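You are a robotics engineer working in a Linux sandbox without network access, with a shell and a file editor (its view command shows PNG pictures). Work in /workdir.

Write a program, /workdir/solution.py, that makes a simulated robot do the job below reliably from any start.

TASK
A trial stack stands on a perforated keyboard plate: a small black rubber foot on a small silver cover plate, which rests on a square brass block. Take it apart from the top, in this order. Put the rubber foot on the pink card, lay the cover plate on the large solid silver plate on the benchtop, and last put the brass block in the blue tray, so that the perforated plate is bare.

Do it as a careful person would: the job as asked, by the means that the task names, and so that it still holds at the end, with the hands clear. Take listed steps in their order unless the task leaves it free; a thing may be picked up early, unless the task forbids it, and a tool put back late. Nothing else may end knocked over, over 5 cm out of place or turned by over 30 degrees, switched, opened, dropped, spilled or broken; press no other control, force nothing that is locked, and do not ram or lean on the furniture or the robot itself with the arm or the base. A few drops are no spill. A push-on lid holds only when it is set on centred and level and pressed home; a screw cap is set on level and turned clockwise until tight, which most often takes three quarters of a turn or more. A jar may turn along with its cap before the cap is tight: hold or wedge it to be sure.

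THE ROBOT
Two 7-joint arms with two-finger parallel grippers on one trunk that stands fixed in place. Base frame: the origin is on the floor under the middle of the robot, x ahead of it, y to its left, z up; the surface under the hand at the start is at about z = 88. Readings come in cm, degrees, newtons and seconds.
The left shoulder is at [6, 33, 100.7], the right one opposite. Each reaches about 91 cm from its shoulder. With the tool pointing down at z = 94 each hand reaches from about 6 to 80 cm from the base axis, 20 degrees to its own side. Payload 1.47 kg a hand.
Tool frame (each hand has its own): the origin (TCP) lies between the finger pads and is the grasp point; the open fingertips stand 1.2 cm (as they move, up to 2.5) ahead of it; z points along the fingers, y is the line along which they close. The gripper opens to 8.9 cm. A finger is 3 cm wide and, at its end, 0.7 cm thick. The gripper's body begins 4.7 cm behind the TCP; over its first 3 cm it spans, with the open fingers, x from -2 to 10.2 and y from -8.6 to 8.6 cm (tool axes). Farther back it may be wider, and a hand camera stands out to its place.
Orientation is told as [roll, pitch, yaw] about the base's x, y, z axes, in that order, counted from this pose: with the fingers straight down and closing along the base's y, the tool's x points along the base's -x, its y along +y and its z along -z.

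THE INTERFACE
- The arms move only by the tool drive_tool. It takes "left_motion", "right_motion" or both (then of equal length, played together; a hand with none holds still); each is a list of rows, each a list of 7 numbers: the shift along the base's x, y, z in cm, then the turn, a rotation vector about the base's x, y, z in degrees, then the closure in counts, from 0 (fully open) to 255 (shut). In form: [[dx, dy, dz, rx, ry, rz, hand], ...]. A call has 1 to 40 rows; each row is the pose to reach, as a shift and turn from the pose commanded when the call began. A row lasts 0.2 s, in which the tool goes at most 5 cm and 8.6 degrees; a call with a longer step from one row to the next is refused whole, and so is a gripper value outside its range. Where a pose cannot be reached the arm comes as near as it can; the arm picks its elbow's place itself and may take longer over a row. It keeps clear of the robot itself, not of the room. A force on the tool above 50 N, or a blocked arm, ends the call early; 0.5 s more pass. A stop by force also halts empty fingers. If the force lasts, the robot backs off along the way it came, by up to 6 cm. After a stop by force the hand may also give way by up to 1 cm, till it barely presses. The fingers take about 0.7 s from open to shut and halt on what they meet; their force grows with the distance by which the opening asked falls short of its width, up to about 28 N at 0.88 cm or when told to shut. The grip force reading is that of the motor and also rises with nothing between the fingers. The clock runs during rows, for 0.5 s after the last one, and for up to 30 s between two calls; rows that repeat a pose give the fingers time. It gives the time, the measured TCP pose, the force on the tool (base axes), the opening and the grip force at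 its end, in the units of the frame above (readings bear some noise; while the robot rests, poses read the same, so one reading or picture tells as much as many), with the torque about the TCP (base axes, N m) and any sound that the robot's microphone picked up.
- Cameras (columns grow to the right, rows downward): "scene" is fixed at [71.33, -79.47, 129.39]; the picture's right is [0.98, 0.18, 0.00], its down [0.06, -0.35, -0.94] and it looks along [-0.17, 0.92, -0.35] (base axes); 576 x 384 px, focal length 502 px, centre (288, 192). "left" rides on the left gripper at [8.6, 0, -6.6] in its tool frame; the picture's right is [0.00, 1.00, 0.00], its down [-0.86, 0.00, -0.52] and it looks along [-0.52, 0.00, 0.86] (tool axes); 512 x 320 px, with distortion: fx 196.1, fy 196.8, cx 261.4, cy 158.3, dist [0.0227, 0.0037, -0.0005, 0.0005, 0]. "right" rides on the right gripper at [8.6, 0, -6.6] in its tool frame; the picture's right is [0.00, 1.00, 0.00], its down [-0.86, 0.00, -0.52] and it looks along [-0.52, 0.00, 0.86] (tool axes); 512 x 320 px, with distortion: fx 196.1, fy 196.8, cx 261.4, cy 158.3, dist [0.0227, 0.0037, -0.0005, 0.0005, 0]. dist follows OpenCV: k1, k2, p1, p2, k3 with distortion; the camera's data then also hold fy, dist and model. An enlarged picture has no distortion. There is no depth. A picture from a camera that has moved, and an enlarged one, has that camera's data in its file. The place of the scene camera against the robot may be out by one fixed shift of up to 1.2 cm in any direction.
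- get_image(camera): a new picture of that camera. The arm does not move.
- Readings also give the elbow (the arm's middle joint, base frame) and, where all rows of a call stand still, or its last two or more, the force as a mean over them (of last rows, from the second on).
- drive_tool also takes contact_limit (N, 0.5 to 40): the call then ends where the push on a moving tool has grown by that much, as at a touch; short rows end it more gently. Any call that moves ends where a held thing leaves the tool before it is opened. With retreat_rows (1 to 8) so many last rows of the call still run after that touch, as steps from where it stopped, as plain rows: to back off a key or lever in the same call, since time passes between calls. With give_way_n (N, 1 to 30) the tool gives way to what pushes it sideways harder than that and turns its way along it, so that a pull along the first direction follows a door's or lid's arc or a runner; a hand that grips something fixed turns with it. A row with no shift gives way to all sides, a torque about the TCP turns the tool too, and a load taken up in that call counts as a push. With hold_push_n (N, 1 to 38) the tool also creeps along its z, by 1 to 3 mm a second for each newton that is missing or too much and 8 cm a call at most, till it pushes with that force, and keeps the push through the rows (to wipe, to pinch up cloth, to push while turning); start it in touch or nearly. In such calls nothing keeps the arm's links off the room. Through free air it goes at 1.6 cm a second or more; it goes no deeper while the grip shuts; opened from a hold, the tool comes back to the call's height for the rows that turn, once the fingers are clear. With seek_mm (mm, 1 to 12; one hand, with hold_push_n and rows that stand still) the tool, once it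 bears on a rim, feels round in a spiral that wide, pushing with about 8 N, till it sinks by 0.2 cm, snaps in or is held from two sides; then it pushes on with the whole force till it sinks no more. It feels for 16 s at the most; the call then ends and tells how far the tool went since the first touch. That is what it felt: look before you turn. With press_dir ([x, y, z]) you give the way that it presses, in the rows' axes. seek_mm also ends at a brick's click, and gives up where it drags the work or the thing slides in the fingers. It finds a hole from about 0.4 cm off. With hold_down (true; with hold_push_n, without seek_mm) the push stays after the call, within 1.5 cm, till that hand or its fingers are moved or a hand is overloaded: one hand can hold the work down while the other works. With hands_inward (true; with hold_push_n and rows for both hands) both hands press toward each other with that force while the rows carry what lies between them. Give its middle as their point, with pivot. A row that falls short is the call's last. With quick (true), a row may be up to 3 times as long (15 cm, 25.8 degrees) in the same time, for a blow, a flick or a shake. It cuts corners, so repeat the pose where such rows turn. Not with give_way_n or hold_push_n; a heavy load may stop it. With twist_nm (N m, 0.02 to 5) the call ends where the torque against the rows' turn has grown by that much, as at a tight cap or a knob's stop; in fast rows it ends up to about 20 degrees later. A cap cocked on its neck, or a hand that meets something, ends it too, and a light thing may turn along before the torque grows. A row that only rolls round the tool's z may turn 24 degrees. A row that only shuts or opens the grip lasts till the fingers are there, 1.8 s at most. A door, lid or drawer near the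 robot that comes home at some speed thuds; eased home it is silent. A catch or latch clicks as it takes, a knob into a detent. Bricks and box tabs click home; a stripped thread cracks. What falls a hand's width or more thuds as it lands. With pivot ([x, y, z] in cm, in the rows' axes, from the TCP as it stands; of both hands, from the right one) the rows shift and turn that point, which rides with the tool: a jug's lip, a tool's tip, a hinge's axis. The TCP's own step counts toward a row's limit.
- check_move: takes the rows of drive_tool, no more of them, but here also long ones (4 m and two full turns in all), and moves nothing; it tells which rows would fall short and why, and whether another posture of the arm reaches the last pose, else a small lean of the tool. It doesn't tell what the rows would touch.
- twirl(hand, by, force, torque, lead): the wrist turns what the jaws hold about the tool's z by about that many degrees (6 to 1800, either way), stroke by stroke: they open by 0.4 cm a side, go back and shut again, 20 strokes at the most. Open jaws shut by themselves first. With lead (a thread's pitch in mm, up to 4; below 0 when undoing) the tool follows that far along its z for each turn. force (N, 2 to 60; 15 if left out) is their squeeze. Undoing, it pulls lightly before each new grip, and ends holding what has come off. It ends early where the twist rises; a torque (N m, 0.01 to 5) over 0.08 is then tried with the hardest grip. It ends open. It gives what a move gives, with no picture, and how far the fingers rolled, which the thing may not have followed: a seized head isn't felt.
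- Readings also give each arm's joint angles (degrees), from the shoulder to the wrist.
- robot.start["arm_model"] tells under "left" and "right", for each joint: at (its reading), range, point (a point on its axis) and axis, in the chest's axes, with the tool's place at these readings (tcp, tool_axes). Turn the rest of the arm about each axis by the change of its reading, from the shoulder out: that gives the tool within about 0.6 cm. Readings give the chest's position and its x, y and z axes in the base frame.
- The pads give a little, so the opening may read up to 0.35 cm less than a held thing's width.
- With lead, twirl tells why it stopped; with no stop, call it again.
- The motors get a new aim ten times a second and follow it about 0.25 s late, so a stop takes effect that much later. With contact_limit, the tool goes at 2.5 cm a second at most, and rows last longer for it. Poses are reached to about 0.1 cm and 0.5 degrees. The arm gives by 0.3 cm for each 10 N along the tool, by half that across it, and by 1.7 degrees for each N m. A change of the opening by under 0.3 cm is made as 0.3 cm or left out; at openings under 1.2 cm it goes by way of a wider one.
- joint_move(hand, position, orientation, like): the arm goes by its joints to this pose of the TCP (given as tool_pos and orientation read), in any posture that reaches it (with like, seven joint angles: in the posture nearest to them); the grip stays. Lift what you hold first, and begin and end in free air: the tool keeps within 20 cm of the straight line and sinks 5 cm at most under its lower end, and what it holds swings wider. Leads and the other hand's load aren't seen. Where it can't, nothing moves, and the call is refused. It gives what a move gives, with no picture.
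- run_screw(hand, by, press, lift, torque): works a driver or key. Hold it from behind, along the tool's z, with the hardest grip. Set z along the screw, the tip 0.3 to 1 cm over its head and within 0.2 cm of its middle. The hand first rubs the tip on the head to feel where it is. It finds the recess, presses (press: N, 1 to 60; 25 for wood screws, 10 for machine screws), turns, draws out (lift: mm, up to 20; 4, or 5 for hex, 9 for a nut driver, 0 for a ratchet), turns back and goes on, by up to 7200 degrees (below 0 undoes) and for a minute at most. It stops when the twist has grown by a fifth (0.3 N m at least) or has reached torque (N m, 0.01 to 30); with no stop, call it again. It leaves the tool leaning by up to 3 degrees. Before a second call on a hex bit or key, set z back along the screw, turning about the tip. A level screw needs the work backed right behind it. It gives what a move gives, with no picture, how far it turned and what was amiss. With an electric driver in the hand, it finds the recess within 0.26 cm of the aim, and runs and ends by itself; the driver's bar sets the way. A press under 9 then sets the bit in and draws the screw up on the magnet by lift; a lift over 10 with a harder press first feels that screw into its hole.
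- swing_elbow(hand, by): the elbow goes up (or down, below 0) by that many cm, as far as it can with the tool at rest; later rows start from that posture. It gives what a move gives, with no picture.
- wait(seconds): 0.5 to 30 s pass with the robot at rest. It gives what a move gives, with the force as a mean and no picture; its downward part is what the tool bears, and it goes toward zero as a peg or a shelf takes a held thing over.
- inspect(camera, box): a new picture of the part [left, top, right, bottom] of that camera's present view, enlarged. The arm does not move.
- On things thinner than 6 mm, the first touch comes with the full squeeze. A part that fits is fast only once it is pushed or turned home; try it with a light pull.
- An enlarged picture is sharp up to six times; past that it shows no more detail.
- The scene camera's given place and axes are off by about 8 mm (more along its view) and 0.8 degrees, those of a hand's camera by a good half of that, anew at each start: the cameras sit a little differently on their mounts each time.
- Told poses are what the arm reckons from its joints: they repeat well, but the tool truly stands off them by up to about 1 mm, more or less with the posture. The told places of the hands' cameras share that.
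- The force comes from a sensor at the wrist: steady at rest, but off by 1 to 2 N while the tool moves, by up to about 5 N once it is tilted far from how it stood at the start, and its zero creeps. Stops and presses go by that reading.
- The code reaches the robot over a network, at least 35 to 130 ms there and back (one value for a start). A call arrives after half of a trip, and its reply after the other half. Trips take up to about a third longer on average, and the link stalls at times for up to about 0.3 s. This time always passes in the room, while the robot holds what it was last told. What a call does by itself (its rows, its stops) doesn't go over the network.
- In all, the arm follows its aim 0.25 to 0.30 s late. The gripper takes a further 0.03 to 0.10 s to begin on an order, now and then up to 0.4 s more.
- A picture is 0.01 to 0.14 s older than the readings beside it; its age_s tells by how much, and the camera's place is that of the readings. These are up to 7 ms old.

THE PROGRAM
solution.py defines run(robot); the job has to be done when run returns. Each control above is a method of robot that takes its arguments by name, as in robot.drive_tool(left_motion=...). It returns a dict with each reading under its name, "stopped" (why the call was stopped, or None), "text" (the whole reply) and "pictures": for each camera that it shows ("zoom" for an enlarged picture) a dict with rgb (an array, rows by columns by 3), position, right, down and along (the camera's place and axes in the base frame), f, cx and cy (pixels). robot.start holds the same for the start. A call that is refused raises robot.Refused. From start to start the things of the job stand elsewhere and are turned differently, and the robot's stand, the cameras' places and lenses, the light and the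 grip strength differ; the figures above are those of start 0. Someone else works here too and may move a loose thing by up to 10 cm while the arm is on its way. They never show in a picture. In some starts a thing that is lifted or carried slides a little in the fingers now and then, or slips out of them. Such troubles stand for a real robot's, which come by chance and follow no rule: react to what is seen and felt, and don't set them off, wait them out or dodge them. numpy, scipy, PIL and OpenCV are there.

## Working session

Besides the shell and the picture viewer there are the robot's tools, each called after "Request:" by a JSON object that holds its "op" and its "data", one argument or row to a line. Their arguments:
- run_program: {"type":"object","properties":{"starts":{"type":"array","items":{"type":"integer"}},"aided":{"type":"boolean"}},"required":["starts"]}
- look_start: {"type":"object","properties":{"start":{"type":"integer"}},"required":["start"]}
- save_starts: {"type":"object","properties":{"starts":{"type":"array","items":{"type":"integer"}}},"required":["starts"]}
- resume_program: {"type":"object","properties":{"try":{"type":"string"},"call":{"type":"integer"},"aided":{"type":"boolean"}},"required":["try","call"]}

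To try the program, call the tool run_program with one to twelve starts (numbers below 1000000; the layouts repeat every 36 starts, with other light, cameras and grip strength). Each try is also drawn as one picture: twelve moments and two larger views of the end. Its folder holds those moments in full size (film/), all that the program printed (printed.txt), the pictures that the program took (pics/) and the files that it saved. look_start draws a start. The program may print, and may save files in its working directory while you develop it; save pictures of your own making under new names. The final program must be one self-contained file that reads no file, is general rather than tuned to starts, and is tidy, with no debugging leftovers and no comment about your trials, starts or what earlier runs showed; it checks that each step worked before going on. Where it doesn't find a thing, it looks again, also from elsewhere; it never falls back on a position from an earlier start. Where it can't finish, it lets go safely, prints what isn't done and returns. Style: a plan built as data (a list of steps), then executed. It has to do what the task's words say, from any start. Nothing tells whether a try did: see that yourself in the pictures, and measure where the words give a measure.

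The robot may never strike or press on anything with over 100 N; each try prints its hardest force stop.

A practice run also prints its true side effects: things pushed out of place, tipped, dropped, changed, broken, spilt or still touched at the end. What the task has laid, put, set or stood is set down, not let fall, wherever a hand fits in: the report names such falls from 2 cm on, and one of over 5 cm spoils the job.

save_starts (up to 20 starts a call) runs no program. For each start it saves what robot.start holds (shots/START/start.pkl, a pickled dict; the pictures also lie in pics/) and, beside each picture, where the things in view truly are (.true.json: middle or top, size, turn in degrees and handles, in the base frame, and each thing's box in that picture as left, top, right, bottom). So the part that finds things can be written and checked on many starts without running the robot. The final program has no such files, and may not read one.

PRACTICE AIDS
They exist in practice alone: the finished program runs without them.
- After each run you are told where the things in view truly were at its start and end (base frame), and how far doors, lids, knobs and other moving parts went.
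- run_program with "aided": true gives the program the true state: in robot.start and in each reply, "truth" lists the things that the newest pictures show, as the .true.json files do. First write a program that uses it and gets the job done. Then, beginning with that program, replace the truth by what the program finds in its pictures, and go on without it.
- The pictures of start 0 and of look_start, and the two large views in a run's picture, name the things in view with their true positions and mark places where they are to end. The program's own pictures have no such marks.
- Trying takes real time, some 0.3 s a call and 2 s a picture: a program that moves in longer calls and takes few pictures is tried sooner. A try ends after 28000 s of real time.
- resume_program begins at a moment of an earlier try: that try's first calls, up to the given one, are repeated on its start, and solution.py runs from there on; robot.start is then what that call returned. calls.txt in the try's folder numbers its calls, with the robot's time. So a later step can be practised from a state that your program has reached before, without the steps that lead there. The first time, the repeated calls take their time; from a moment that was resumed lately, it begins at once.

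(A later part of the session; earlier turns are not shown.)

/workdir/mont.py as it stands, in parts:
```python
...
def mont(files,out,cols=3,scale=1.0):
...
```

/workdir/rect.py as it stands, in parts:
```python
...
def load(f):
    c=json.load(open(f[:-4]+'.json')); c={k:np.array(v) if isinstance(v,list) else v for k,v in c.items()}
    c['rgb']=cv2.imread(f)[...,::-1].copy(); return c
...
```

Request:
{"op": "run_program", "data": {
  "starts": [2,7,8,9,10,11,12,13,14,15],
  "aided": true
}}

```text
start 2: the program ran to its end; ended at 143 s after 108 calls; force stops 0; side effects: none; picture: runs/007_start2/film.png
truly, at the start (base frame, cm): rubber foot middle [76.5, 14.4, 90.4], turned -90.0 degrees; index card middle [58.5, 18.0, 88.0], turned -90.0 degrees; arrow key cover plate middle [76.5, 14.3, 89.9], turned -90.0 degrees; short base plate middle [85.7, -3.6, 88.1], turned -91.0 degrees; brass case foot middle [76.5, 14.2, 89.0], turned -90.0 degrees; finished parts tray top [49.8, -3.5, 88.3], turned -18.0 degrees; finished parts tray middle [49.8, -3.5, 89.0], turned -18.0 degrees; red test key middle [70.0, -28.6, 91.5], slid to -0.0 (shut 0.0, open 0.4)
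truly, at the end (base frame, cm): rubber foot middle [58.6, 18.0, 88.4], turned -94.0 degrees; index card middle [58.5, 18.0, 88.0], turned -90.0 degrees; arrow key cover plate middle [85.7, -3.4, 88.4], turned -90.0 degrees; short base plate middle [85.7, -3.6, 88.1], turned -91.0 degrees; brass case foot middle [49.8, -3.4, 89.1], turned -118.0 degrees; finished parts tray top [49.8, -3.5, 88.3], turned -18.0 degrees
truly, parts that move: red test key slides from 0 (shut) to 4 (open) mm: -0 at the start, -0 to -0 on the way, -0 at the end; blue test key slides from 0 (shut) to 4 (open) mm: -0 at the start, -0 to -0 on the way, -0 at the end; green test key slides from 0 (shut) to 4 (open) mm: -0 at the start, -0 to -0 on the way, -0 at the end; yellow test key slides from 0 (shut) to 4 (open) mm: -0 at the start, -0 to -0 on the way, -0 at the end; key tester switch turns from 9 (shut) to -9 (open) degrees: 9 at the start, 9 to 9 on the way, 9 at the end

start 7: the program ran to its end; ended at 136 s after 107 calls; force stops 0; side effects: base plate left was pushed out of place; picture: runs/007_start7/film.png
truly, at the start (base frame, cm): rubber foot middle [66.5, 4.4, 90.4], turned -90.0 degrees; index card middle [48.5, 8.0, 88.0], turned -90.0 degrees; arrow key cover plate middle [66.5, 4.3, 89.9], turned -90.0 degrees; short base plate middle [75.7, -13.6, 88.1], turned -91.0 degrees; brass case foot middle [66.5, 4.2, 89.0], turned -90.0 degrees; finished parts tray top [43.2, -8.7, 88.3], turned 165.0 degrees; finished parts tray middle [43.2, -8.7, 89.0], turned 165.0 degrees; red test key middle [60.0, -38.6, 91.5], slid to -0.0 (shut 0.0, open 0.4); yellow test key middle [60.0, -41.0, 91.5], slid to -0.0 (shut 0.0, open 0.4); green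 test key middle [60.0, -43.4, 91.5], slid to -0.0 (shut 0.0, open 0.4)
truly, at the end (base frame, cm): rubber foot middle [48.5, 8.1, 88.4], turned -99.0 degrees; index card middle [48.5, 8.0, 88.0], turned -90.0 degrees; arrow key cover plate middle [75.2, -13.8, 88.4], turned -98.0 degrees; short base plate middle [77.6, -20.7, 88.1], turned -90.0 degrees; brass case foot middle [43.5, -8.6, 89.1], turned -68.0 degrees; finished parts tray top [43.2, -8.7, 88.3], turned 165.0 degrees; blue test key middle [60.0, -45.8, 91.5], slid to -0.0 (shut 0.0, open 0.4); green test key middle [60.0, -43.4, 91.5], slid to -0.0 (shut 0.0, open 0.4); yellow test key middle [60.0, -41.0, 91.5], slid to -0.0 (shut 0.0, open 0.4); red test key middle [60.0, -38.6, 91.5], slid to -0.0 (shut 0.0, open 0.4); red-stem key switch middle [59.7, -56.5, 89.2], turned -66.0 degrees; brown-stem key switch middle [59.7, -59.8, 89.2], turned -96.0 degrees; blue-stem key switch middle [59.6, -64.0, 89.2], turned -71.0 degrees; key tester switch middle [64.8, -47.4, 90.8], turned to 9.0 degrees (shut 9.0, open -9.0); key tester middle [63.0, -43.0, 89.4], turned -90.0 degrees; switch tray middle [61.5, -60.0, 88.9], turned -88.0 degrees
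truly, parts that move: red test key slides from 0 (shut) to 4 (open) mm: -0 at the start, -0 to -0 on the way, -0 at the end; yellow test key slides from 0 (shut) to 4 (open) mm: -0 at the start, -0 to -0 on the way, -0 at the end; green test key slides from 0 (shut) to 4 (open) mm: -0 at the start, -0 to -0 on the way, -0 at the end; blue test key slides from 0 (shut) to 4 (open) mm: -0 at the start, -0 to -0 on the way, -0 at the end; key tester switch turns from 9 (shut) to -9 (open) degrees: 9 at the start, 9 to 9 on the way, 9 at the end

start 8: the program ran to its end; ended at 146 s after 110 calls; force stops 0; side effects: none; picture: runs/007_start8/film.png
truly, at the start (base frame, cm): rubber foot middle [71.5, 4.4, 90.4], turned -90.0 degrees; index card middle [53.5, 8.0, 88.0], turned -90.0 degrees; arrow key cover plate middle [71.5, 4.3, 89.9], turned -90.0 degrees; short base plate middle [80.7, -13.6, 88.1], turned -91.0 degrees; brass case foot middle [71.5, 4.2, 89.0], turned -90.0 degrees; finished parts tray top [41.2, -32.5, 88.3], turned -173.0 degrees; finished parts tray middle [41.2, -32.5, 89.0], turned -173.0 degrees; red test key middle [65.0, -38.6, 91.5], slid to -0.0 (shut 0.0, open 0.4); yellow test key middle [65.0, -41.0, 91.5], slid to -0.0 (shut 0.0, open 0.4); green test key middle [65.0, -43.4, 91.5], slid to -0.0 (shut 0.0, open 0.4)
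truly, at the end (base frame, cm): rubber foot middle [53.5, 8.1, 88.4], turned -87.0 degrees; index card middle [53.5, 8.0, 88.0], turned -90.0 degrees; arrow key cover plate middle [78.6, -13.7, 88.4], turned -90.0 degrees; short base plate middle [80.7, -13.6, 88.1], turned -91.0 degrees; brass case foot middle [41.1, -32.6, 89.1], turned -90.0 degrees; finished parts tray top [41.2, -32.5, 88.3], turned -173.0 degrees; finished parts tray middle [41.2, -32.5, 89.0], turned -173.0 degrees; blue test key middle [65.0, -45.8, 91.5], slid to -0.0 (shut 0.0, open 0.4); green test key middle [65.0, -43.4, 91.5], slid to -0.0 (shut 0.0, open 0.4); yellow test key middle [65.0, -41.0, 91.5], slid to -0.0 (shut 0.0, open 0.4); red test key middle [65.0, -38.6, 91.5], slid to -0.0 (shut 0.0, open 0.4); red-stem key switch middle [64.7, -56.5, 89.2], turned -66.0 degrees; brown-stem key switch middle [64.7, -59.8, 89.2], turned -96.0 degrees; blue-stem key switch middle [64.6, -64.0, 89.2], turned -71.0 degrees; switch tray middle [66.5, -60.0, 88.9], turned -88.0 degrees; key tester middle [68.0, -43.0, 89.4], turned -90.0 degrees
truly, parts that move: red test key slides from 0 (shut) to 4 (open) mm: -0 at the start, -0 to -0 on the way, -0 at the end; yellow test key slides from 0 (shut) to 4 (open) mm: -0 at the start, -0 to -0 on the way, -0 at the end; green test key slides from 0 (shut) to 4 (open) mm: -0 at the start, -0 to -0 on the way, -0 at the end; blue test key slides from 0 (shut) to 4 (open) mm: -0 at the start, -0 to -0 on the way, -0 at the end; key tester switch turns from 9 (shut) to -9 (open) degrees: 9 at the start, 9 to 9 on the way, 9 at the end; soldering heat dial turns from 0 (shut) to 180 (open) degrees: -0 at the start, -0 to -0 on the way, -0 at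 the end

start 9: the program ran to its end; ended at 138 s after 109 calls; force stops 0; side effects: none; picture: runs/007_start9/film.png
truly, at the start (base frame, cm): rubber foot middle [61.5, 4.4, 90.4], turned -90.0 degrees; index card middle [43.5, 8.0, 88.0], turned -90.0 degrees; arrow key cover plate middle [61.5, 4.3, 89.9], turned -90.0 degrees; short base plate middle [70.7, -13.6, 88.1], turned -91.0 degrees; brass case foot middle [61.5, 4.2, 89.0], turned -90.0 degrees; finished parts tray top [39.2, -23.5, 88.3], turned -35.0 degrees; finished parts tray middle [39.2, -23.5, 89.0], turned -35.0 degrees; divider strip middle [65.0, 19.3, 88.1], turned -91.0 degrees; red test key middle [55.0, -38.6, 91.5], slid to -0.0 (shut 0.0, open 0.4); number-pad switch plate middle [70.0, 4.4, 88.1], turned -89.0 degrees; yellow test key middle [55.0, -41.0, 91.5], slid to -0.0 (shut 0.0, open 0.4); green test key middle [55.0, -43.4, 91.5], slid to -0.0 (shut 0.0, open 0.4); blue test key middle [55.0, -45.8, 91.5], slid to -0.0 (shut 0.0, open 0.4); five-light frame plate middle [66.4, 39.0, 88.2], turned -91.0 degrees; key tester middle [58.0, -43.0, 89.4], turned -90.0 degrees
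truly, at the end (base frame, cm): rubber foot middle [43.5, 8.0, 88.4], turned -107.0 degrees; index card middle [43.5, 8.0, 88.0], turned -90.0 degrees; arrow key cover plate middle [70.6, -13.5, 88.4], turned -90.0 degrees; short base plate middle [70.7, -13.6, 88.1], turned -91.0 degrees; brass case foot middle [39.3, -23.5, 89.1], turned -78.0 degrees; finished parts tray top [39.2, -23.5, 88.3], turned -35.0 degrees; blue test key middle [55.0, -45.8, 91.5], slid to -0.0 (shut 0.0, open 0.4); green test key middle [55.0, -43.4, 91.5], slid to -0.0 (shut 0.0, open 0.4); yellow test key middle [55.0, -41.0, 91.5], slid to -0.0 (shut 0.0, open 0.4); red test key middle [55.0, -38.6, 91.5], slid to -0.0 (shut 0.0, open 0.4); brown-stem key switch middle [54.7, -59.8, 89.2], turned -96.0 degrees; key tester switch middle [59.8, -47.4, 90.8], turned to 9.0 degrees (shut 9.0, open -9.0); key tester middle [58.0, -43.0, 89.4], turned -90.0 degrees; blue-stem key switch middle [54.6, -64.0, 89.2], turned -71.0 degrees; switch tray middle [56.5, -60.0, 88.9], turned -88.0 degrees; brown-stem key switch middle [58.4, -60.0, 89.2], turned -66.0 degrees
truly, parts that move: red test key slides from 0 (shut) to 4 (open) mm: -0 at the start, -0 to -0 on the way, -0 at the end; yellow test key slides from 0 (shut) to 4 (open) mm: -0 at the start, -0 to -0 on the way, -0 at the end; green test key slides from 0 (shut) to 4 (open) mm: -0 at the start, -0 to -0 on the way, -0 at the end; blue test key slides from 0 (shut) to 4 (open) mm: -0 at the start, -0 to -0 on the way, -0 at the end; key tester switch turns from 9 (shut) to -9 (open) degrees: 9 at the start, 9 to 9 on the way, 9 at the end

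start 10: the program ran to its end; ended at 125 s after 90 calls; force stops 0; side effects: none; picture: runs/007_start10/film.png
truly, at the start (base frame, cm): rubber foot middle [61.5, 9.4, 90.4], turned -90.0 degrees; index card middle [43.5, 13.0, 88.0], turned -90.0 degrees; arrow key cover plate middle [61.5, 9.3, 89.9], turned -90.0 degrees; short base plate middle [70.7, -8.6, 88.1], turned -91.0 degrees; brass case foot middle [61.5, 9.2, 89.0], turned -90.0 degrees; finished parts tray top [40.2, -4.8, 88.3], turned 104.0 degrees; finished parts tray middle [40.2, -4.8, 89.0], turned 104.0 degrees; red test key middle [55.0, -33.6, 91.5], slid to -0.0 (shut 0.0, open 0.4); yellow test key middle [55.0, -36.0, 91.5], slid to -0.0 (shut 0.0, open 0.4); green test key middle [55.0, -38.4, 91.5], slid to -0.0 (shut 0.0, open 0.4); divider strip middle [65.0, 24.3, 88.1], turned -91.0 degrees; blue test key middle [55.0, -40.8, 91.5], slid to -0.0 (shut 0.0, open 0.4); key tester middle [58.0, -38.0, 89.4], turned -90.0 degrees; number-pad switch plate middle [70.0, 9.4, 88.1], turned -89.0 degrees; five-light frame plate middle [66.4, 44.0, 88.2], turned -91.0 degrees
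truly, at the end (base frame, cm): rubber foot middle [43.5, 12.9, 88.4], turned -98.0 degrees; index card middle [43.5, 13.0, 88.0], turned -90.0 degrees; arrow key cover plate middle [70.8, -8.5, 88.4], turned -90.0 degrees; short base plate middle [70.7, -8.6, 88.1], turned -91.0 degrees; brass case foot middle [40.3, -4.8, 89.1], turned -124.0 degrees; finished parts tray top [40.2, -4.8, 88.3], turned 104.0 degrees; blue test key middle [55.0, -40.8, 91.5], slid to -0.0 (shut 0.0, open 0.4); green test key middle [55.0, -38.4, 91.5], slid to -0.0 (shut 0.0, open 0.4); yellow test key middle [55.0, -36.0, 91.5], slid to -0.0 (shut 0.0, open 0.4); switch tray middle [56.5, -55.0, 88.9], turned -88.0 degrees; red test key middle [55.0, -33.6, 91.5], slid to -0.0 (shut 0.0, open 0.4); key tester middle [58.0, -38.0, 89.4], turned -90.0 degrees; five-light frame plate middle [66.4, 44.0, 88.2], turned -91.0 degrees
truly, parts that move: red test key slides from 0 (shut) to 4 (open) mm: -0 at the start, -0 to -0 on the way, -0 at the end; yellow test key slides from 0 (shut) to 4 (open) mm: -0 at the start, -0 to -0 on the way, -0 at the end; green test key slides from 0 (shut) to 4 (open) mm: -0 at the start, -0 to -0 on the way, -0 at the end; blue test key slides from 0 (shut) to 4 (open) mm: -0 at the start, -0 to -0 on the way, -0 at the end; key tester switch turns from 9 (shut) to -9 (open) degrees: 9 at the start, 9 to 9 on the way, 9 at the end

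start 11: the program ran to its end; ended at 126 s after 90 calls; force stops 0; side effects: none; picture: runs/007_start11/film.png
truly, at the start (base frame, cm): rubber foot middle [61.5, 9.4, 90.4], turned -90.0 degrees; index card middle [43.5, 13.0, 88.0], turned -90.0 degrees; arrow key cover plate middle [61.5, 9.3, 89.9], turned -90.0 degrees; short base plate middle [70.7, -8.6, 88.1], turned -91.0 degrees; brass case foot middle [61.5, 9.2, 89.0], turned -90.0 degrees; finished parts tray top [31.1, -3.2, 88.3], turned -5.0 degrees; finished parts tray middle [31.1, -3.2, 89.0], turned -5.0 degrees; red test key middle [55.0, -33.6, 91.5], slid to -0.0 (shut 0.0, open 0.4); yellow test key middle [55.0, -36.0, 91.5], slid to -0.0 (shut 0.0, open 0.4); green test key middle [55.0, -38.4, 91.5], slid to -0.0 (shut 0.0, open 0.4); blue test key middle [55.0, -40.8, 91.5], slid to -0.0 (shut 0.0, open 0.4); key tester middle [58.0, -38.0, 89.4], turned -90.0 degrees; key tester switch middle [59.8, -42.4, 90.8], turned to 9.0 degrees (shut 9.0, open -9.0)
truly, at the end (base frame, cm): rubber foot middle [43.5, 12.8, 88.4], turned -98.0 degrees; index card middle [43.5, 13.0, 88.0], turned -90.0 degrees; short base plate middle [70.7, -8.6, 88.1], turned -91.0 degrees; brass case foot middle [31.1, -3.2, 89.1], turned -129.0 degrees; finished parts tray top [31.1, -3.3, 88.3], turned -5.0 degrees; blue test key middle [55.0, -40.8, 91.5], slid to -0.0 (shut 0.0, open 0.4); green test key middle [55.0, -38.4, 91.5], slid to -0.0 (shut 0.0, open 0.4); yellow test key middle [55.0, -36.0, 91.5], slid to -0.0 (shut 0.0, open 0.4); switch tray middle [56.5, -55.0, 88.9], turned -88.0 degrees; red test key middle [55.0, -33.6, 91.5], slid to -0.0 (shut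 0.0, open 0.4); key tester switch middle [59.8, -42.4, 90.8], turned to 9.0 degrees (shut 9.0, open -9.0); key tester middle [58.0, -38.0, 89.4], turned -90.0 degrees; keycap display block middle [53.0, -71.0, 89.3], turned -90.0 degrees; five-light frame plate middle [66.4, 44.0, 88.2], turned -91.0 degrees; keycap tray middle [68.5, -56.0, 88.9], turned -93.0 degrees
truly, parts that move: red test key slides from 0 (shut) to 4 (open) mm: -0 at the start, -0 to -0 on the way, -0 at the end; yellow test key slides from 0 (shut) to 4 (open) mm: -0 at the start, -0 to -0 on the way, -0 at the end; green test key slides from 0 (shut) to 4 (open) mm: -0 at the start, -0 to -0 on the way, -0 at the end; blue test key slides from 0 (shut) to 4 (open) mm: -0 at the start, -0 to -0 on the way, -0 at the end; key tester switch turns from 9 (shut) to -9 (open) degrees: 9 at the start, 9 to 9 on the way, 9 at the end; soldering heat dial turns from 0 (shut) to 180 (open) degrees: -0 at the start, -0 to -0 on the way, -0 at the end; soldering station switch turns from 9 (shut) to -9 (open) degrees: 9 at the start, 9 to 9 on the way, 9 at the end

start 12: the program ran to its end; ended at 158 s after 130 calls; force stops 1, the hardest at 50 N; side effects: none; picture: runs/007_start12/film.png
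truly, at the start (base frame, cm): rubber foot middle [61.5, 14.4, 90.4], turned -90.0 degrees; index card middle [43.5, 18.0, 88.0], turned -90.0 degrees; arrow key cover plate middle [61.5, 14.3, 89.9], turned -90.0 degrees; short base plate middle [70.7, -3.6, 88.1], turned -91.0 degrees; brass case foot middle [61.5, 14.2, 89.0], turned -90.0 degrees; finished parts tray top [42.7, -23.6, 88.3], turned 82.0 degrees; finished parts tray middle [42.7, -23.6, 89.0], turned 82.0 degrees; red test key middle [55.0, -28.6, 91.5], slid to -0.0 (shut 0.0, open 0.4); yellow test key middle [55.0, -31.0, 91.5], slid to -0.0 (shut 0.0, open 0.4); green test key middle [55.0, -33.4, 91.5], slid to -0.0 (shut 0.0, open 0.4); blue test key middle [55.0, -35.8, 91.5], slid to -0.0 (shut 0.0, open 0.4); key tester middle [58.0, -33.0, 89.4], turned -90.0 degrees; key tester switch middle [59.8, -37.4, 90.8], turned to 9.0 degrees (shut 9.0, open -9.0); red-stem key switch middle [54.7, -46.5, 89.2], turned -66.0 degrees; number-pad switch plate middle [70.0, 14.4, 88.1], turned -89.0 degrees
truly, at the end (base frame, cm): rubber foot middle [43.5, 17.9, 88.4], turned -96.0 degrees; index card middle [43.5, 18.0, 88.0], turned -90.0 degrees; arrow key cover plate middle [70.6, -3.5, 88.4], turned -90.0 degrees; short base plate middle [70.7, -3.6, 88.1], turned -91.0 degrees; brass case foot middle [47.8, -11.9, 88.7], turned -98.0 degrees; finished parts tray top [42.3, -19.7, 88.3], turned 82.0 degrees; brown-stem key switch middle [54.7, -49.8, 89.2], turned -96.0 degrees; red-stem key switch middle [54.7, -46.5, 89.2], turned -66.0 degrees; blue test key middle [55.0, -35.8, 91.5], slid to -0.0 (shut 0.0, open 0.4); switch tray middle [56.5, -50.0, 88.9], turned -88.0 degrees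; green test key middle [55.0, -33.4, 91.5], slid to -0.0 (shut 0.0, open 0.4); yellow test key middle [55.0, -31.0, 91.5], slid to -0.0 (shut 0.0, open 0.4); key tester switch middle [59.8, -37.4, 90.8], turned to 9.0 degrees (shut 9.0, open -9.0); red test key middle [55.0, -28.6, 91.5], slid to -0.0 (shut 0.0, open 0.4); key tester middle [58.0, -33.0, 89.4], turned -90.0 degrees; five-light frame plate middle [66.4, 49.0, 88.2], turned -91.0 degrees
truly, parts that move: red test key slides from 0 (shut) to 4 (open) mm: -0 at the start, -0 to -0 on the way, -0 at the end; yellow test key slides from 0 (shut) to 4 (open) mm: -0 at the start, -0 to -0 on the way, -0 at the end; green test key slides from 0 (shut) to 4 (open) mm: -0 at the start, -0 to -0 on the way, -0 at the end; blue test key slides from 0 (shut) to 4 (open) mm: -0 at the start, -0 to -0 on the way, -0 at the end; key tester switch turns from 9 (shut) to -9 (open) degrees: 9 at the start, 9 to 9 on the way, 9 at the end

start 13: the program ran to its end; ended at 134 s after 90 calls; force stops 0; side effects: none; picture: runs/007_start13/film.png
truly, at the start (base frame, cm): rubber foot middle [61.5, 14.4, 90.4], turned -90.0 degrees; index card middle [43.5, 18.0, 88.0], turned -90.0 degrees; arrow key cover plate middle [61.5, 14.3, 89.9], turned -90.0 degrees; short base plate middle [70.7, -3.6, 88.1], turned -91.0 degrees; brass case foot middle [61.5, 14.2, 89.0], turned -90.0 degrees; finished parts tray top [30.5, 13.1, 88.3], turned -146.0 degrees; finished parts tray middle [30.5, 13.1, 89.0], turned -146.0 degrees; red test key middle [55.0, -28.6, 91.5], slid to -0.0 (shut 0.0, open 0.4); yellow test key middle [55.0, -31.0, 91.5], slid to -0.0 (shut 0.0, open 0.4);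 green test key middle [55.0, -33.4, 91.5], slid to -0.0 (shut 0.0, open 0.4); blue test key middle [55.0, -35.8, 91.5], slid to -0.0 (shut 0.0, open 0.4); key tester middle [58.0, -33.0, 89.4], turned -90.0 degrees; number-pad switch plate middle [70.0, 14.4, 88.1], turned -89.0 degrees; divider strip middle [65.0, 29.3, 88.1], turned -91.0 degrees
truly, at the end (base frame, cm): rubber foot middle [43.5, 18.0, 88.4], turned -95.0 degrees; index card middle [43.5, 18.0, 88.0], turned -90.0 degrees; arrow key cover plate middle [70.6, -3.3, 88.4], turned -90.0 degrees; short base plate middle [70.7, -3.6, 88.1], turned -91.0 degrees; brass case foot middle [30.5, 13.1, 89.1], turned -117.0 degrees; finished parts tray top [30.5, 13.1, 88.3], turned -146.0 degrees; keycap middle [53.0, -62.8, 91.1], turned -90.0 degrees; brown-stem key switch middle [54.7, -49.8, 89.2], turned -96.0 degrees; blue-stem key switch middle [54.6, -54.0, 89.2], turned -71.0 degrees; red-stem key switch middle [54.7, -46.5, 89.2], turned -66.0 degrees; blue test key middle [55.0, -35.8, 91.5], slid to -0.0 (shut 0.0, open 0.4); keycap middle [53.0, -66.0, 91.1], turned -90.0 degrees; switch tray middle [56.5, -50.0, 88.9], turned -88.0 degrees; green test key middle [55.0, -33.4, 91.5], slid to -0.0 (shut 0.0, open 0.4); keycap display block middle [53.0, -66.0, 89.3], turned -90.0 degrees; keycap middle [53.0, -69.2, 91.1], turned -90.0 degrees
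truly, parts that move: red test key slides from 0 (shut) to 4 (open) mm: -0 at the start, -0 to -0 on the way, -0 at the end; yellow test key slides from 0 (shut) to 4 (open) mm: -0 at the start, -0 to -0 on the way, -0 at the end; green test key slides from 0 (shut) to 4 (open) mm: -0 at the start, -0 to -0 on the way, -0 at the end; blue test key slides from 0 (shut) to 4 (open) mm: -0 at the start, -0 to -0 on the way, -0 at the end; key tester switch turns from 9 (shut) to -9 (open) degrees: 9 at the start, 9 to 9 on the way, 9 at the end; soldering heat dial turns from 0 (shut) to 180 (open) degrees: -0 at the start, -0 to -0 on the way, -0 at the end

start 14: the program ran to its end; ended at 124 s after 89 calls; force stops 0; side effects: none; picture: runs/007_start14/film.png
truly, at the start (base frame, cm): rubber foot middle [61.5, 4.4, 90.4], turned -90.0 degrees; index card middle [43.5, 8.0, 88.0], turned -90.0 degrees; arrow key cover plate middle [61.5, 4.3, 89.9], turned -90.0 degrees; short base plate middle [70.7, -13.5, 88.1], turned -91.0 degrees; brass case foot middle [61.5, 4.3, 89.0], turned -90.0 degrees; finished parts tray top [43.1, -27.0, 88.3], turned 147.0 degrees; finished parts tray middle [43.1, -27.0, 89.0], turned 147.0 degrees; red test key middle [55.0, -38.6, 91.5], slid to -0.0 (shut 0.0, open 0.4); yellow test key middle [55.0, -41.0, 91.5], slid to -0.0 (shut 0.0, open 0.4); green test key middle [55.0, -43.4, 91.5], slid to -0.0 (shut 0.0, open 0.4); divider strip middle [65.0, 19.3, 88.1], turned -91.0 degrees; number-pad switch plate middle [70.0, 4.4, 88.1], turned -89.0 degrees; blue test key middle [55.0, -45.8, 91.5], slid to -0.0 (shut 0.0, open 0.4); key tester middle [58.0, -43.0, 89.4], turned -90.0 degrees
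truly, at the end (base frame, cm): rubber foot middle [43.5, 8.0, 88.4], turned -99.0 degrees; index card middle [43.5, 8.0, 88.0], turned -90.0 degrees; arrow key cover plate middle [70.5, -13.4, 88.4], turned -90.0 degrees; short base plate middle [70.7, -13.5, 88.1], turned -91.0 degrees; brass case foot middle [43.1, -27.0, 89.1], turned -83.0 degrees; finished parts tray top [43.1, -27.0, 88.3], turned 147.0 degrees; blue test key middle [55.0, -45.8, 91.5], slid to -0.0 (shut 0.0, open 0.4); green test key middle [55.0, -43.4, 91.5], slid to -0.0 (shut 0.0, open 0.4); yellow test key middle [55.0, -41.0, 91.5], slid to -0.0 (shut 0.0, open 0.4); red test key middle [55.0, -38.6, 91.5], slid to -0.0 (shut 0.0, open 0.4); red-stem key switch middle [54.7, -56.5, 89.2], turned -66.0 degrees; brown-stem key switch middle [54.7, -59.7, 89.2], turned -96.0 degrees; key tester switch middle [59.8, -47.4, 90.8], turned to 9.0 degrees (shut 9.0, open -9.0); key tester middle [58.0, -43.0, 89.4], turned -90.0 degrees; blue-stem key switch middle [54.6, -64.0, 89.2], turned -71.0 degrees; switch tray middle [56.5, -60.0, 88.9], turned -88.0 degrees
truly, parts that move: red test key slides from 0 (shut) to 4 (open) mm: -0 at the start, -0 to -0 on the way, -0 at the end; yellow test key slides from 0 (shut) to 4 (open) mm: -0 at the start, -0 to -0 on the way, -0 at the end; green test key slides from 0 (shut) to 4 (open) mm: -0 at the start, -0 to -0 on the way, -0 at the end; blue test key slides from 0 (shut) to 4 (open) mm: -0 at the start, -0 to -0 on the way, -0 at the end; key tester switch turns from 9 (shut) to -9 (open) degrees: 9 at the start, 9 to 9 on the way, 9 at the end

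start 15: the program ran to its end; ended at 134 s after 90 calls; force stops 0; side effects: none; picture: runs/007_start15/film.png
truly, at the start (base frame, cm): rubber foot middle [61.5, 4.4, 90.4], turned -90.0 degrees; index card middle [43.5, 8.0, 88.0], turned -90.0 degrees; arrow key cover plate middle [61.5, 4.3, 89.9], turned -90.0 degrees; short base plate middle [70.7, -13.6, 88.1], turned -91.0 degrees; brass case foot middle [61.5, 4.2, 89.0], turned -90.0 degrees; finished parts tray top [30.5, 1.0, 88.3], turned 39.0 degrees; finished parts tray middle [30.5, 1.0, 89.0], turned 39.0 degrees; red test key middle [55.0, -38.6, 91.5], slid to -0.0 (shut 0.0, open 0.4); yellow test key middle [55.0, -41.0, 91.5], slid to -0.0 (shut 0.0, open 0.4); green test key middle [55.0, -43.4, 91.5], slid to -0.0 (shut 0.0, open 0.4); divider strip middle [65.0, 19.3, 88.1], turned -91.0 degrees; blue test key middle [55.0, -45.8, 91.5], slid to -0.0 (shut 0.0, open 0.4); key tester middle [58.0, -43.0, 89.4], turned -90.0 degrees; number-pad switch plate middle [70.0, 4.4, 88.1], turned -89.0 degrees
truly, at the end (base frame, cm): rubber foot middle [43.6, 7.9, 88.4], turned -100.0 degrees; index card middle [43.5, 8.0, 88.0], turned -90.0 degrees; arrow key cover plate middle [70.7, -13.5, 88.4], turned -90.0 degrees; short base plate middle [70.7, -13.6, 88.1], turned -91.0 degrees; brass case foot middle [30.6, 1.0, 89.1], turned -127.0 degrees; finished parts tray top [30.5, 1.0, 88.3], turned 39.0 degrees; blue test key middle [55.0, -45.8, 91.5], slid to -0.0 (shut 0.0, open 0.4); green test key middle [55.0, -43.4, 91.5], slid to -0.0 (shut 0.0, open 0.4); yellow test key middle [55.0, -41.0, 91.5], slid to -0.0 (shut 0.0, open 0.4); red test key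 middle [55.0, -38.6, 91.5], slid to -0.0 (shut 0.0, open 0.4); red-stem key switch middle [54.7, -56.5, 89.2], turned -66.0 degrees; brown-stem key switch middle [54.7, -59.8, 89.2], turned -96.0 degrees; key tester switch middle [59.8, -47.4, 90.8], turned to 9.0 degrees (shut 9.0, open -9.0); key tester middle [58.0, -43.0, 89.4], turned -90.0 degrees; blue-stem key switch middle [54.6, -64.0, 89.2], turned -71.0 degrees; switch tray middle [56.5, -60.0, 88.9], turned -88.0 degrees
truly, parts that move: red test key slides from 0 (shut) to 4 (open) mm: -0 at the start, -0 to -0 on the way, -0 at the end; yellow test key slides from 0 (shut) to 4 (open) mm: -0 at the start, -0 to -0 on the way, -0 at the end; green test key slides from 0 (shut) to 4 (open) mm: -0 at the start, -0 to -0 on the way, -0 at the end; blue test key slides from 0 (shut) to 4 (open) mm: -0 at the start, -0 to -0 on the way, -0 at the end; key tester switch turns from 9 (shut) to -9 (open) degrees: 9 at the start, 9 to 9 on the way, 9 at the end; soldering heat dial turns from 0 (shut) to 180 (open) degrees: -0 at the start, -0 to -0 on the way, -0 at the end
```

```bash
cd /workdir; for s in 2 7 8 9 12; do echo "=== $s"; grep -B4 -A3 "LOST" runs/007_start$s/log.txt | grep -v 'look\|hover\|lean' | sed -e 's/\] \[[-0-9., ]*\] F/] F/' | cut -c1-210; done; grep "MOVED" runs/007*/log.txt | grep -v "rubber\|cover\|brass"; grep -h '!!!' runs/007*/log.txt
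```

```text
=== 2
  down l 54.1 [76.57, 14.37, 92.83] F [-0.3, 0.6, 0.5] gap 3.31 0.0  
  grip l 56.1 [76.61, 14.32, 93.19] F [-1.4, 0.4, 4.3] gap 1.4 5.6  
  lift l 57.3 [76.57, 14.47, 94.13] F [-0.6, 0.1, 0.2] gap 1.15 0.1 stopped in row 3 (left hand): the held thing left the tool; the commanded pose is now the measured one 
   LOST
  up l 60.7 [76.57, 14.48, 100.17] F [-0.5, 0.0, 0.0] gap 3.29 0.1  
=== 7
  down r 99.9 [74.06, -10.44, 90.89] F [0.4, -0.1, 0.6] gap 6.0 0.1  
  grip r 101.9 [74.06, -10.4, 90.95] F [-0.3, 0.3, 2.4] gap 4.0 24.8  
   MOVED 101.9 arrow key cover plate [75.6, -13.8, 88.4] -90.0 -> [75.7, -14.1, 88.5] -90.0 3
  lift r 103.5 [74.03, -10.41, 93.72] F [0.0, -0.1, 0.0] gap 0.0 20.0 stopped in row 5 (right hand): the held thing left the tool; the commanded pose is now the measured one 
   LOST
  up r 106.7 [73.99, -10.39, 99.71] F [0.2, -0.2, -0.2] gap 6.04 0.0  
=== 8
   MOVED 56.7 rubber foot [71.5, 4.4, 90.4] -90.0 -> [71.8, 4.9, 90.3] -82.0 14
  lift l 58.0 [71.64, 4.46, 94.39] F [0.3, 0.2, -0.6] gap 1.16 0.1  
  carry l 61.0 [53.67, 7.95, 94.38] F [0.1, 0.1, -0.5] gap 1.16 0.0  
  follow l 64.0 [35.34, 11.01, 94.5] F [0.1, 0.3, -0.3] gap 1.16 0.0  
   LOST
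  up l 67.2 [35.4, 11.07, 100.47] F [0.2, -0.1, -0.4] gap 3.28 0.0  
=== 9
  lift l 56.4 [61.42, 4.42, 94.25] F [-0.1, 0.0, 0.3] gap 1.92 11.7  
   MOVED 56.4 rubber foot [61.5, 4.4, 90.4] -90.0 -> [61.4, 4.5, 92.0] -90.0 15
  carry l 58.8 [45.72, 7.6, 94.13] F [0.0, 0.6, 0.0] gap 1.21 0.1 stopped in row 9 (left hand): the held thing left the tool; the commanded pose is now the measured one 
   MOVED 58.8 rubber foot [61.4, 4.5, 92.0] -90.0 -> [49.3, 6.7, 88.4] -99.0 0
   LOST
  up l 62.0 [45.74, 7.64, 100.11] F [-0.2, -0.3, 0.0] gap 3.32 0.0  
=== 12
  lift r 111.0 [61.03, 14.18, 94.14] F [0.2, -0.2, -1.9] gap 4.0 28.0  
   MOVED 111.0 brass case foot [61.5, 14.2, 89.0] -90.0 -> [61.5, 14.2, 91.9] -90.0 0
  carry r 115.5 [45.12, -17.84, 94.21] F [0.3, -0.5, 0.0] gap 0.0 21.4 stopped in row 19 (right hand): the held thing left the tool; the commanded pose is now the measured one 
   MOVED 115.5 brass case foot [61.5, 14.2, 91.9] -90.0 -> [47.6, -13.6, 88.7] -83.0 0
   LOST
  up r 119.0 [45.1, -17.81, 100.2] F [0.3, -0.1, -0.1] gap 6.0 0.1  
--
   MOVED 128.2 finished parts tray [42.7, -23.6, 89.0] 82.0 -> [42.7, -22.6, 89.0] 82.0 0
  lift r 129.8 [47.61, -13.65, 94.0] F [0.1, -0.1, -0.1] gap 0.0 23.0  ['stops so far: 1, the hardest at 50 N']
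  carry r 132.0 [42.68, -23.57, 93.92] F [0.3, -0.2, -0.2] gap 0.0 22.9  ['stops so far: 1, the hardest at 50 N']
  follow r 134.2 [37.7, -32.74, 93.96] F [0.2, -0.1, -0.1] gap 0.0 22.4  ['stops so far: 1, the hardest at 50 N']
   LOST
  up r 137.5 [37.71, -32.83, 99.99] F [0.2, -0.3, 0.0] gap 6.04 0.0  ['stops so far: 1, the hardest at 50 N']
--
   MOVED 147.1 finished parts tray [42.7, -22.6, 89.0] 82.0 -> [42.3, -19.7, 89.0] 82.0 0
  lift r 148.6 [47.58, -13.36, 93.62] F [0.2, -0.2, -0.3] gap 0.0 23.5  ['stops so far: 1, the hardest at 50 N']
  carry r 150.8 [42.71, -22.57, 93.9] F [0.1, -0.1, -0.1] gap 0.0 22.8  ['stops so far: 1, the hardest at 50 N']
  follow r 152.8 [37.23, -30.46, 94.0] F [0.6, -0.2, 0.0] gap 0.0 23.1  ['stops so far: 1, the hardest at 50 N']
   LOST
  up r 156.1 [37.25, -30.47, 100.01] F [0.1, -0.2, -0.2] gap 6.04 0.0  ['stops so far: 1, the hardest at 50 N']
  park r 158.3 [33.98, -50.04, 114.01] F [0.2, -0.2, -0.2] gap 8.88 0.0  ['stops so far: 1, the hardest at 50 N']
runs/007_start12/log.txt:   MOVED 128.2 finished parts tray [42.7, -23.6, 89.0] 82.0 -> [42.7, -22.6, 89.0] 82.0 0
runs/007_start12/log.txt:   MOVED 147.1 finished parts tray [42.7, -22.6, 89.0] 82.0 -> [42.3, -19.7, 89.0] 82.0 0
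runs/007_start13/log.txt:   MOVED 35.5 keycap [53.0, -62.8, 91.1] -90.0 -> [66.8, -51.2, 88.8] -105.0 0
runs/007_start13/log.txt:   MOVED 48.2 keycap [66.8, -51.2, 88.8] -105.0 -> [53.0, -62.8, 91.1] -90.0 0
runs/007_start13/log.txt:   MOVED 48.2 keycap [53.0, -62.8, 91.1] -90.0 -> [53.0, -66.0, 91.1] -90.0 0
runs/007_start13/log.txt:   MOVED 49.8 keycap [53.0, -66.0, 91.1] -90.0 -> [53.0, -62.8, 91.1] -90.0 0
runs/007_start13/log.txt:   MOVED 49.8 keycap [53.0, -62.8, 91.1] -90.0 -> [53.0, -66.0, 91.1] -90.0 0
runs/007_start13/log.txt:   MOVED 51.8 keycap [53.0, -66.0, 91.1] -90.0 -> [53.0, -62.8, 91.1] -90.0 0
runs/007_start13/log.txt:   MOVED 51.8 keycap [53.0, -62.8, 91.1] -90.0 -> [53.0, -66.0, 91.1] -90.0 0
runs/007_start13/log.txt:   MOVED 57.2 keycap [53.0, -66.0, 91.1] -90.0 -> [53.0, -62.8, 91.1] -90.0 0
runs/007_start13/log.txt:   MOVED 57.2 keycap [53.0, -62.8, 91.1] -90.0 -> [53.0, -66.0, 91.1] -90.0 0
runs/007_start13/log.txt:   MOVED 58.9 keycap [53.0, -66.0, 91.1] -90.0 -> [53.0, -62.8, 91.1] -90.0 0
runs/007_start13/log.txt:   MOVED 58.9 keycap [53.0, -62.8, 91.1] -90.0 -> [53.0, -66.0, 91.1] -90.0 0
runs/007_start13/log.txt:   MOVED 61.9 keycap [53.0, -66.0, 91.1] -90.0 -> [53.0, -62.8, 91.1] -90.0 0
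runs/007_start13/log.txt:   MOVED 61.9 keycap [53.0, -62.8, 91.1] -90.0 -> [53.0, -66.0, 91.1] -90.0 0
runs/007_start13/log.txt:   MOVED 70.3 keycap [53.0, -66.0, 91.1] -90.0 -> [53.0, -62.8, 91.1] -90.0 0
runs/007_start13/log.txt:   MOVED 70.3 keycap [53.0, -62.8, 91.1] -90.0 -> [53.0, -66.0, 91.1] -90.0 0
runs/007_start13/log.txt:   MOVED 106.6 keycap [53.0, -66.0, 91.1] -90.0 -> [53.0, -62.8, 91.1] -90.0 0
runs/007_start13/log.txt:   MOVED 106.6 keycap [53.0, -62.8, 91.1] -90.0 -> [53.0, -66.0, 91.1] -90.0 0
runs/007_start13/log.txt:   MOVED 109.0 keycap [53.0, -66.0, 91.1] -90.0 -> [53.0, -62.8, 91.1] -90.0 0
runs/007_start13/log.txt:   MOVED 109.0 keycap [53.0, -62.8, 91.1] -90.0 -> [53.0, -66.0, 91.1] -90.0 0
runs/007_start13/log.txt:   MOVED 111.0 keycap [53.0, -66.0, 91.1] -90.0 -> [53.0, -62.8, 91.1] -90.0 0
runs/007_start13/log.txt:   MOVED 111.0 keycap [53.0, -62.8, 91.1] -90.0 -> [53.0, -66.0, 91.1] -90.0 0
runs/007_start13/log.txt:   MOVED 115.9 keycap [53.0, -66.0, 91.1] -90.0 -> [53.0, -62.8, 91.1] -90.0 0
runs/007_start13/log.txt:   MOVED 115.9 keycap [53.0, -62.8, 91.1] -90.0 -> [53.0, -66.0, 91.1] -90.0 0
runs/007_start13/log.txt:   MOVED 117.9 keycap [53.0, -66.0, 91.1] -90.0 -> [53.0, -62.8, 91.1] -90.0 0
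runs/007_start13/log.txt:   MOVED 117.9 keycap [53.0, -62.8, 91.1] -90.0 -> [53.0, -66.0, 91.1] -90.0 0
runs/007_start13/log.txt:   MOVED 122.1 keycap [53.0, -66.0, 91.1] -90.0 -> [53.0, -62.8, 91.1] -90.0 0
runs/007_start13/log.txt:   MOVED 122.1 keycap [53.0, -62.8, 91.1] -90.0 -> [53.0, -66.0, 91.1] -90.0 0
runs/007_start13/log.txt:   MOVED 122.1 keycap [53.0, -66.0, 91.1] -90.0 -> [53.0, -69.2, 91.1] -90.0 0
runs/007_start13/log.txt:   MOVED 129.8 keycap [53.0, -69.2, 91.1] -90.0 -> [53.0, -62.8, 91.1] -90.0 0
runs/007_start13/log.txt:   MOVED 129.8 keycap [53.0, -62.8, 91.1] -90.0 -> [53.0, -66.0, 91.1] -90.0 0
runs/007_start13/log.txt:   MOVED 129.8 keycap [53.0, -66.0, 91.1] -90.0 -> [53.0, -69.2, 91.1] -90.0 0
runs/007_start7/log.txt:   MOVED 86.4 short base plate [75.7, -13.6, 88.1] -91.0 -> [77.6, -20.7, 88.1] -90.0 0
   !!! short [73.46543085 13.37633412 98.27266485]
```

```bash
cd /workdir; grep -A60 '^cover' runs/007_start7/log.txt | head -26 | sed -e 's/\] \[[-0-9., ]*\] F/] F/' | cut -c1-150; grep -A5 '^foot' runs/007_start8/log.txt | head -7| cut -c1-150; grep -l '!!!' runs/007*/log.txt; grep -B2 -h '!!!' runs/007*/log.txt | cut -c1-330; python3 - <<'E'
import pickle,mont
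ims=[]
for s,tags in ((7,['cover','hover_cover','carry_cover','lost2']),(8,['hover_foot','held_foot','lift_foot']),(12,['lost2','block']),(9,['lost2'])):
    L=pickle.load(open(f'runs/007_start{s}/log.pkl','rb'))
    for t in tags:
        x=[l['pic']['rgb'][...,::-1] for l in L if l['tag']==t]
        ims+=x[:1] if t!='block' else x[2:4]
mont.mont(ims,'v/a.png',3,1)
E
```

```text
cover right lean 4 hd 0.0 shift 0 cost 1.2
  hover r 77.2 [66.01, -1.87, 94.93] F [0.3, -0.2, 0.0] gap 2.16 0.0  
  down r 80.5 [65.92, -1.87, 91.32] F [0.2, -0.4, 0.0] gap 2.16 0.1  
  grip r 81.7 [65.92, -1.87, 91.32] F [0.2, -0.3, 0.1] gap 1.0 24.4  
  lift r 83.4 [65.87, -1.89, 93.94] F [0.1, 0.0, -0.6] gap 1.0 25.0  
   MOVED 83.4 arrow key cover plate [66.5, 4.4, 89.9] -90.0 -> [66.4, 4.3, 92.5] -90.0 1
  carry r 86.4 [75.13, -19.83, 93.91] F [0.0, 0.1, -0.8] gap 1.04 25.5  
   MOVED 86.4 arrow key cover plate [66.4, 4.3, 92.5] -90.0 -> [75.6, -13.8, 90.3] -90.0 17
   MOVED 86.4 short base plate [75.7, -13.6, 88.1] -91.0 -> [77.6, -20.7, 88.1] -90.0 0
   MOVED 86.4 brass case foot [66.5, 4.2, 89.0] -90.0 -> [74.4, -10.4, 88.7] -90.0 0
  set r 87.9 [75.14, -19.84, 93.6] F [0.2, -0.3, -0.4] gap 1.04 24.8 stopped in row 4 (right hand): the force on the tool changed by as much as was as
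  grip r 89.1 [75.14, -19.85, 93.6] F [0.0, -0.2, -0.1] gap 2.2 0.1  
  up r 90.4 [75.07, -19.87, 97.63] F [0.1, -0.1, -0.2] gap 2.2 0.0  
  verify r 92.2 [67.94, -14.85, 100.06] F [-0.3, -0.4, -0.3] gap 8.88 0.1  
   MOVED 92.2 arrow key cover plate [75.6, -13.8, 90.3] -90.0 -> [75.6, -13.8, 88.4] -90.0 0
  look r 93.6 [65.34, -11.82, 96.71] F [-0.1, -0.4, -0.3] gap 8.88 0.1  
  look r 94.9 [71.24, -10.93, 97.09] F [-0.2, -0.6, -0.2] gap 8.88 0.0  
block right lean 8 hd 0.0 shift 0 cost 2.4
  hover r 96.7 [74.1, -10.39, 94.37] F [-0.1, 0.0, 0.0] gap 6.0 0.0  
  down r 99.9 [74.06, -10.44, 90.89] F [0.4, -0.1, 0.6] gap 6.0 0.1  
  grip r 101.9 [74.06, -10.4, 90.95] F [-0.3, 0.3, 2.4] gap 4.0 24.8  
   MOVED 101.9 arrow key cover plate [75.6, -13.8, 88.4] -90.0 -> [75.7, -14.1, 88.5] -90.0 3
  lift r 103.5 [74.03, -10.41, 93.72] F [0.0, -0.1, 0.0] gap 0.0 20.0 stopped in row 5 (right hand): the held thing left the tool; the commanded pose 
   LOST
  up r 106.7 [73.99, -10.39, 99.71] F [0.2, -0.2, -0.2] gap 6.04 0.0  
  look r 108.7 [65.28, -11.98, 96.88] F [-0.6, -0.5, -0.5] gap 8.88 0.0  
foot left lean 10 hd -11.794032643318547 shift 0 cost 3.235880652866371
  hover l 51.2 [71.65, 4.38, 96.36] [0.0, 10.1, 168.2] F [0.5, -0.2, -0.4] gap 3.28 0.0  
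  down l 54.5 [71.58, 4.35, 92.87] [0.0, 10.2, 168.2] F [0.1, 0.2, -0.2] gap 3.28 0.1  
  grip l 56.7 [71.59, 4.33, 93.2] [0.2, 10.0, 168.1] F [-0.2, -0.8, 1.3] gap 1.2 0.0 stopped in row 2 (left hand): the held thing left the tool; the c
   MOVED 56.7 rubber foot [71.5, 4.4, 90.4] -90.0 -> [71.8, 4.9, 90.3] -82.0 14
  lift l 58.0 [71.64, 4.46, 94.39] [0.1, 10.0, 168.1] F [0.3, 0.2, -0.6] gap 1.16 0.1  
--
runs/007_start2/log.txt
  look r 90.0 [67.77, 11.66, 97.74] [-0.2, 30.0, -163.1] F [0.6, -0.2, 0.2] gap 8.88 0.0  
  look r 91.4 [71.46, 12.69, 98.0] [0.2, 25.9, -163.2] F [0.5, 0.1, -0.2] gap 8.88 0.1  ['right hand out of reach, approached as far as the arm can: row 2 (row 2: the arm is stretched; short by 2.1 cm and 2.0 degrees)']
   !!! short [73.46543085 13.37633412 98.27266485]
```

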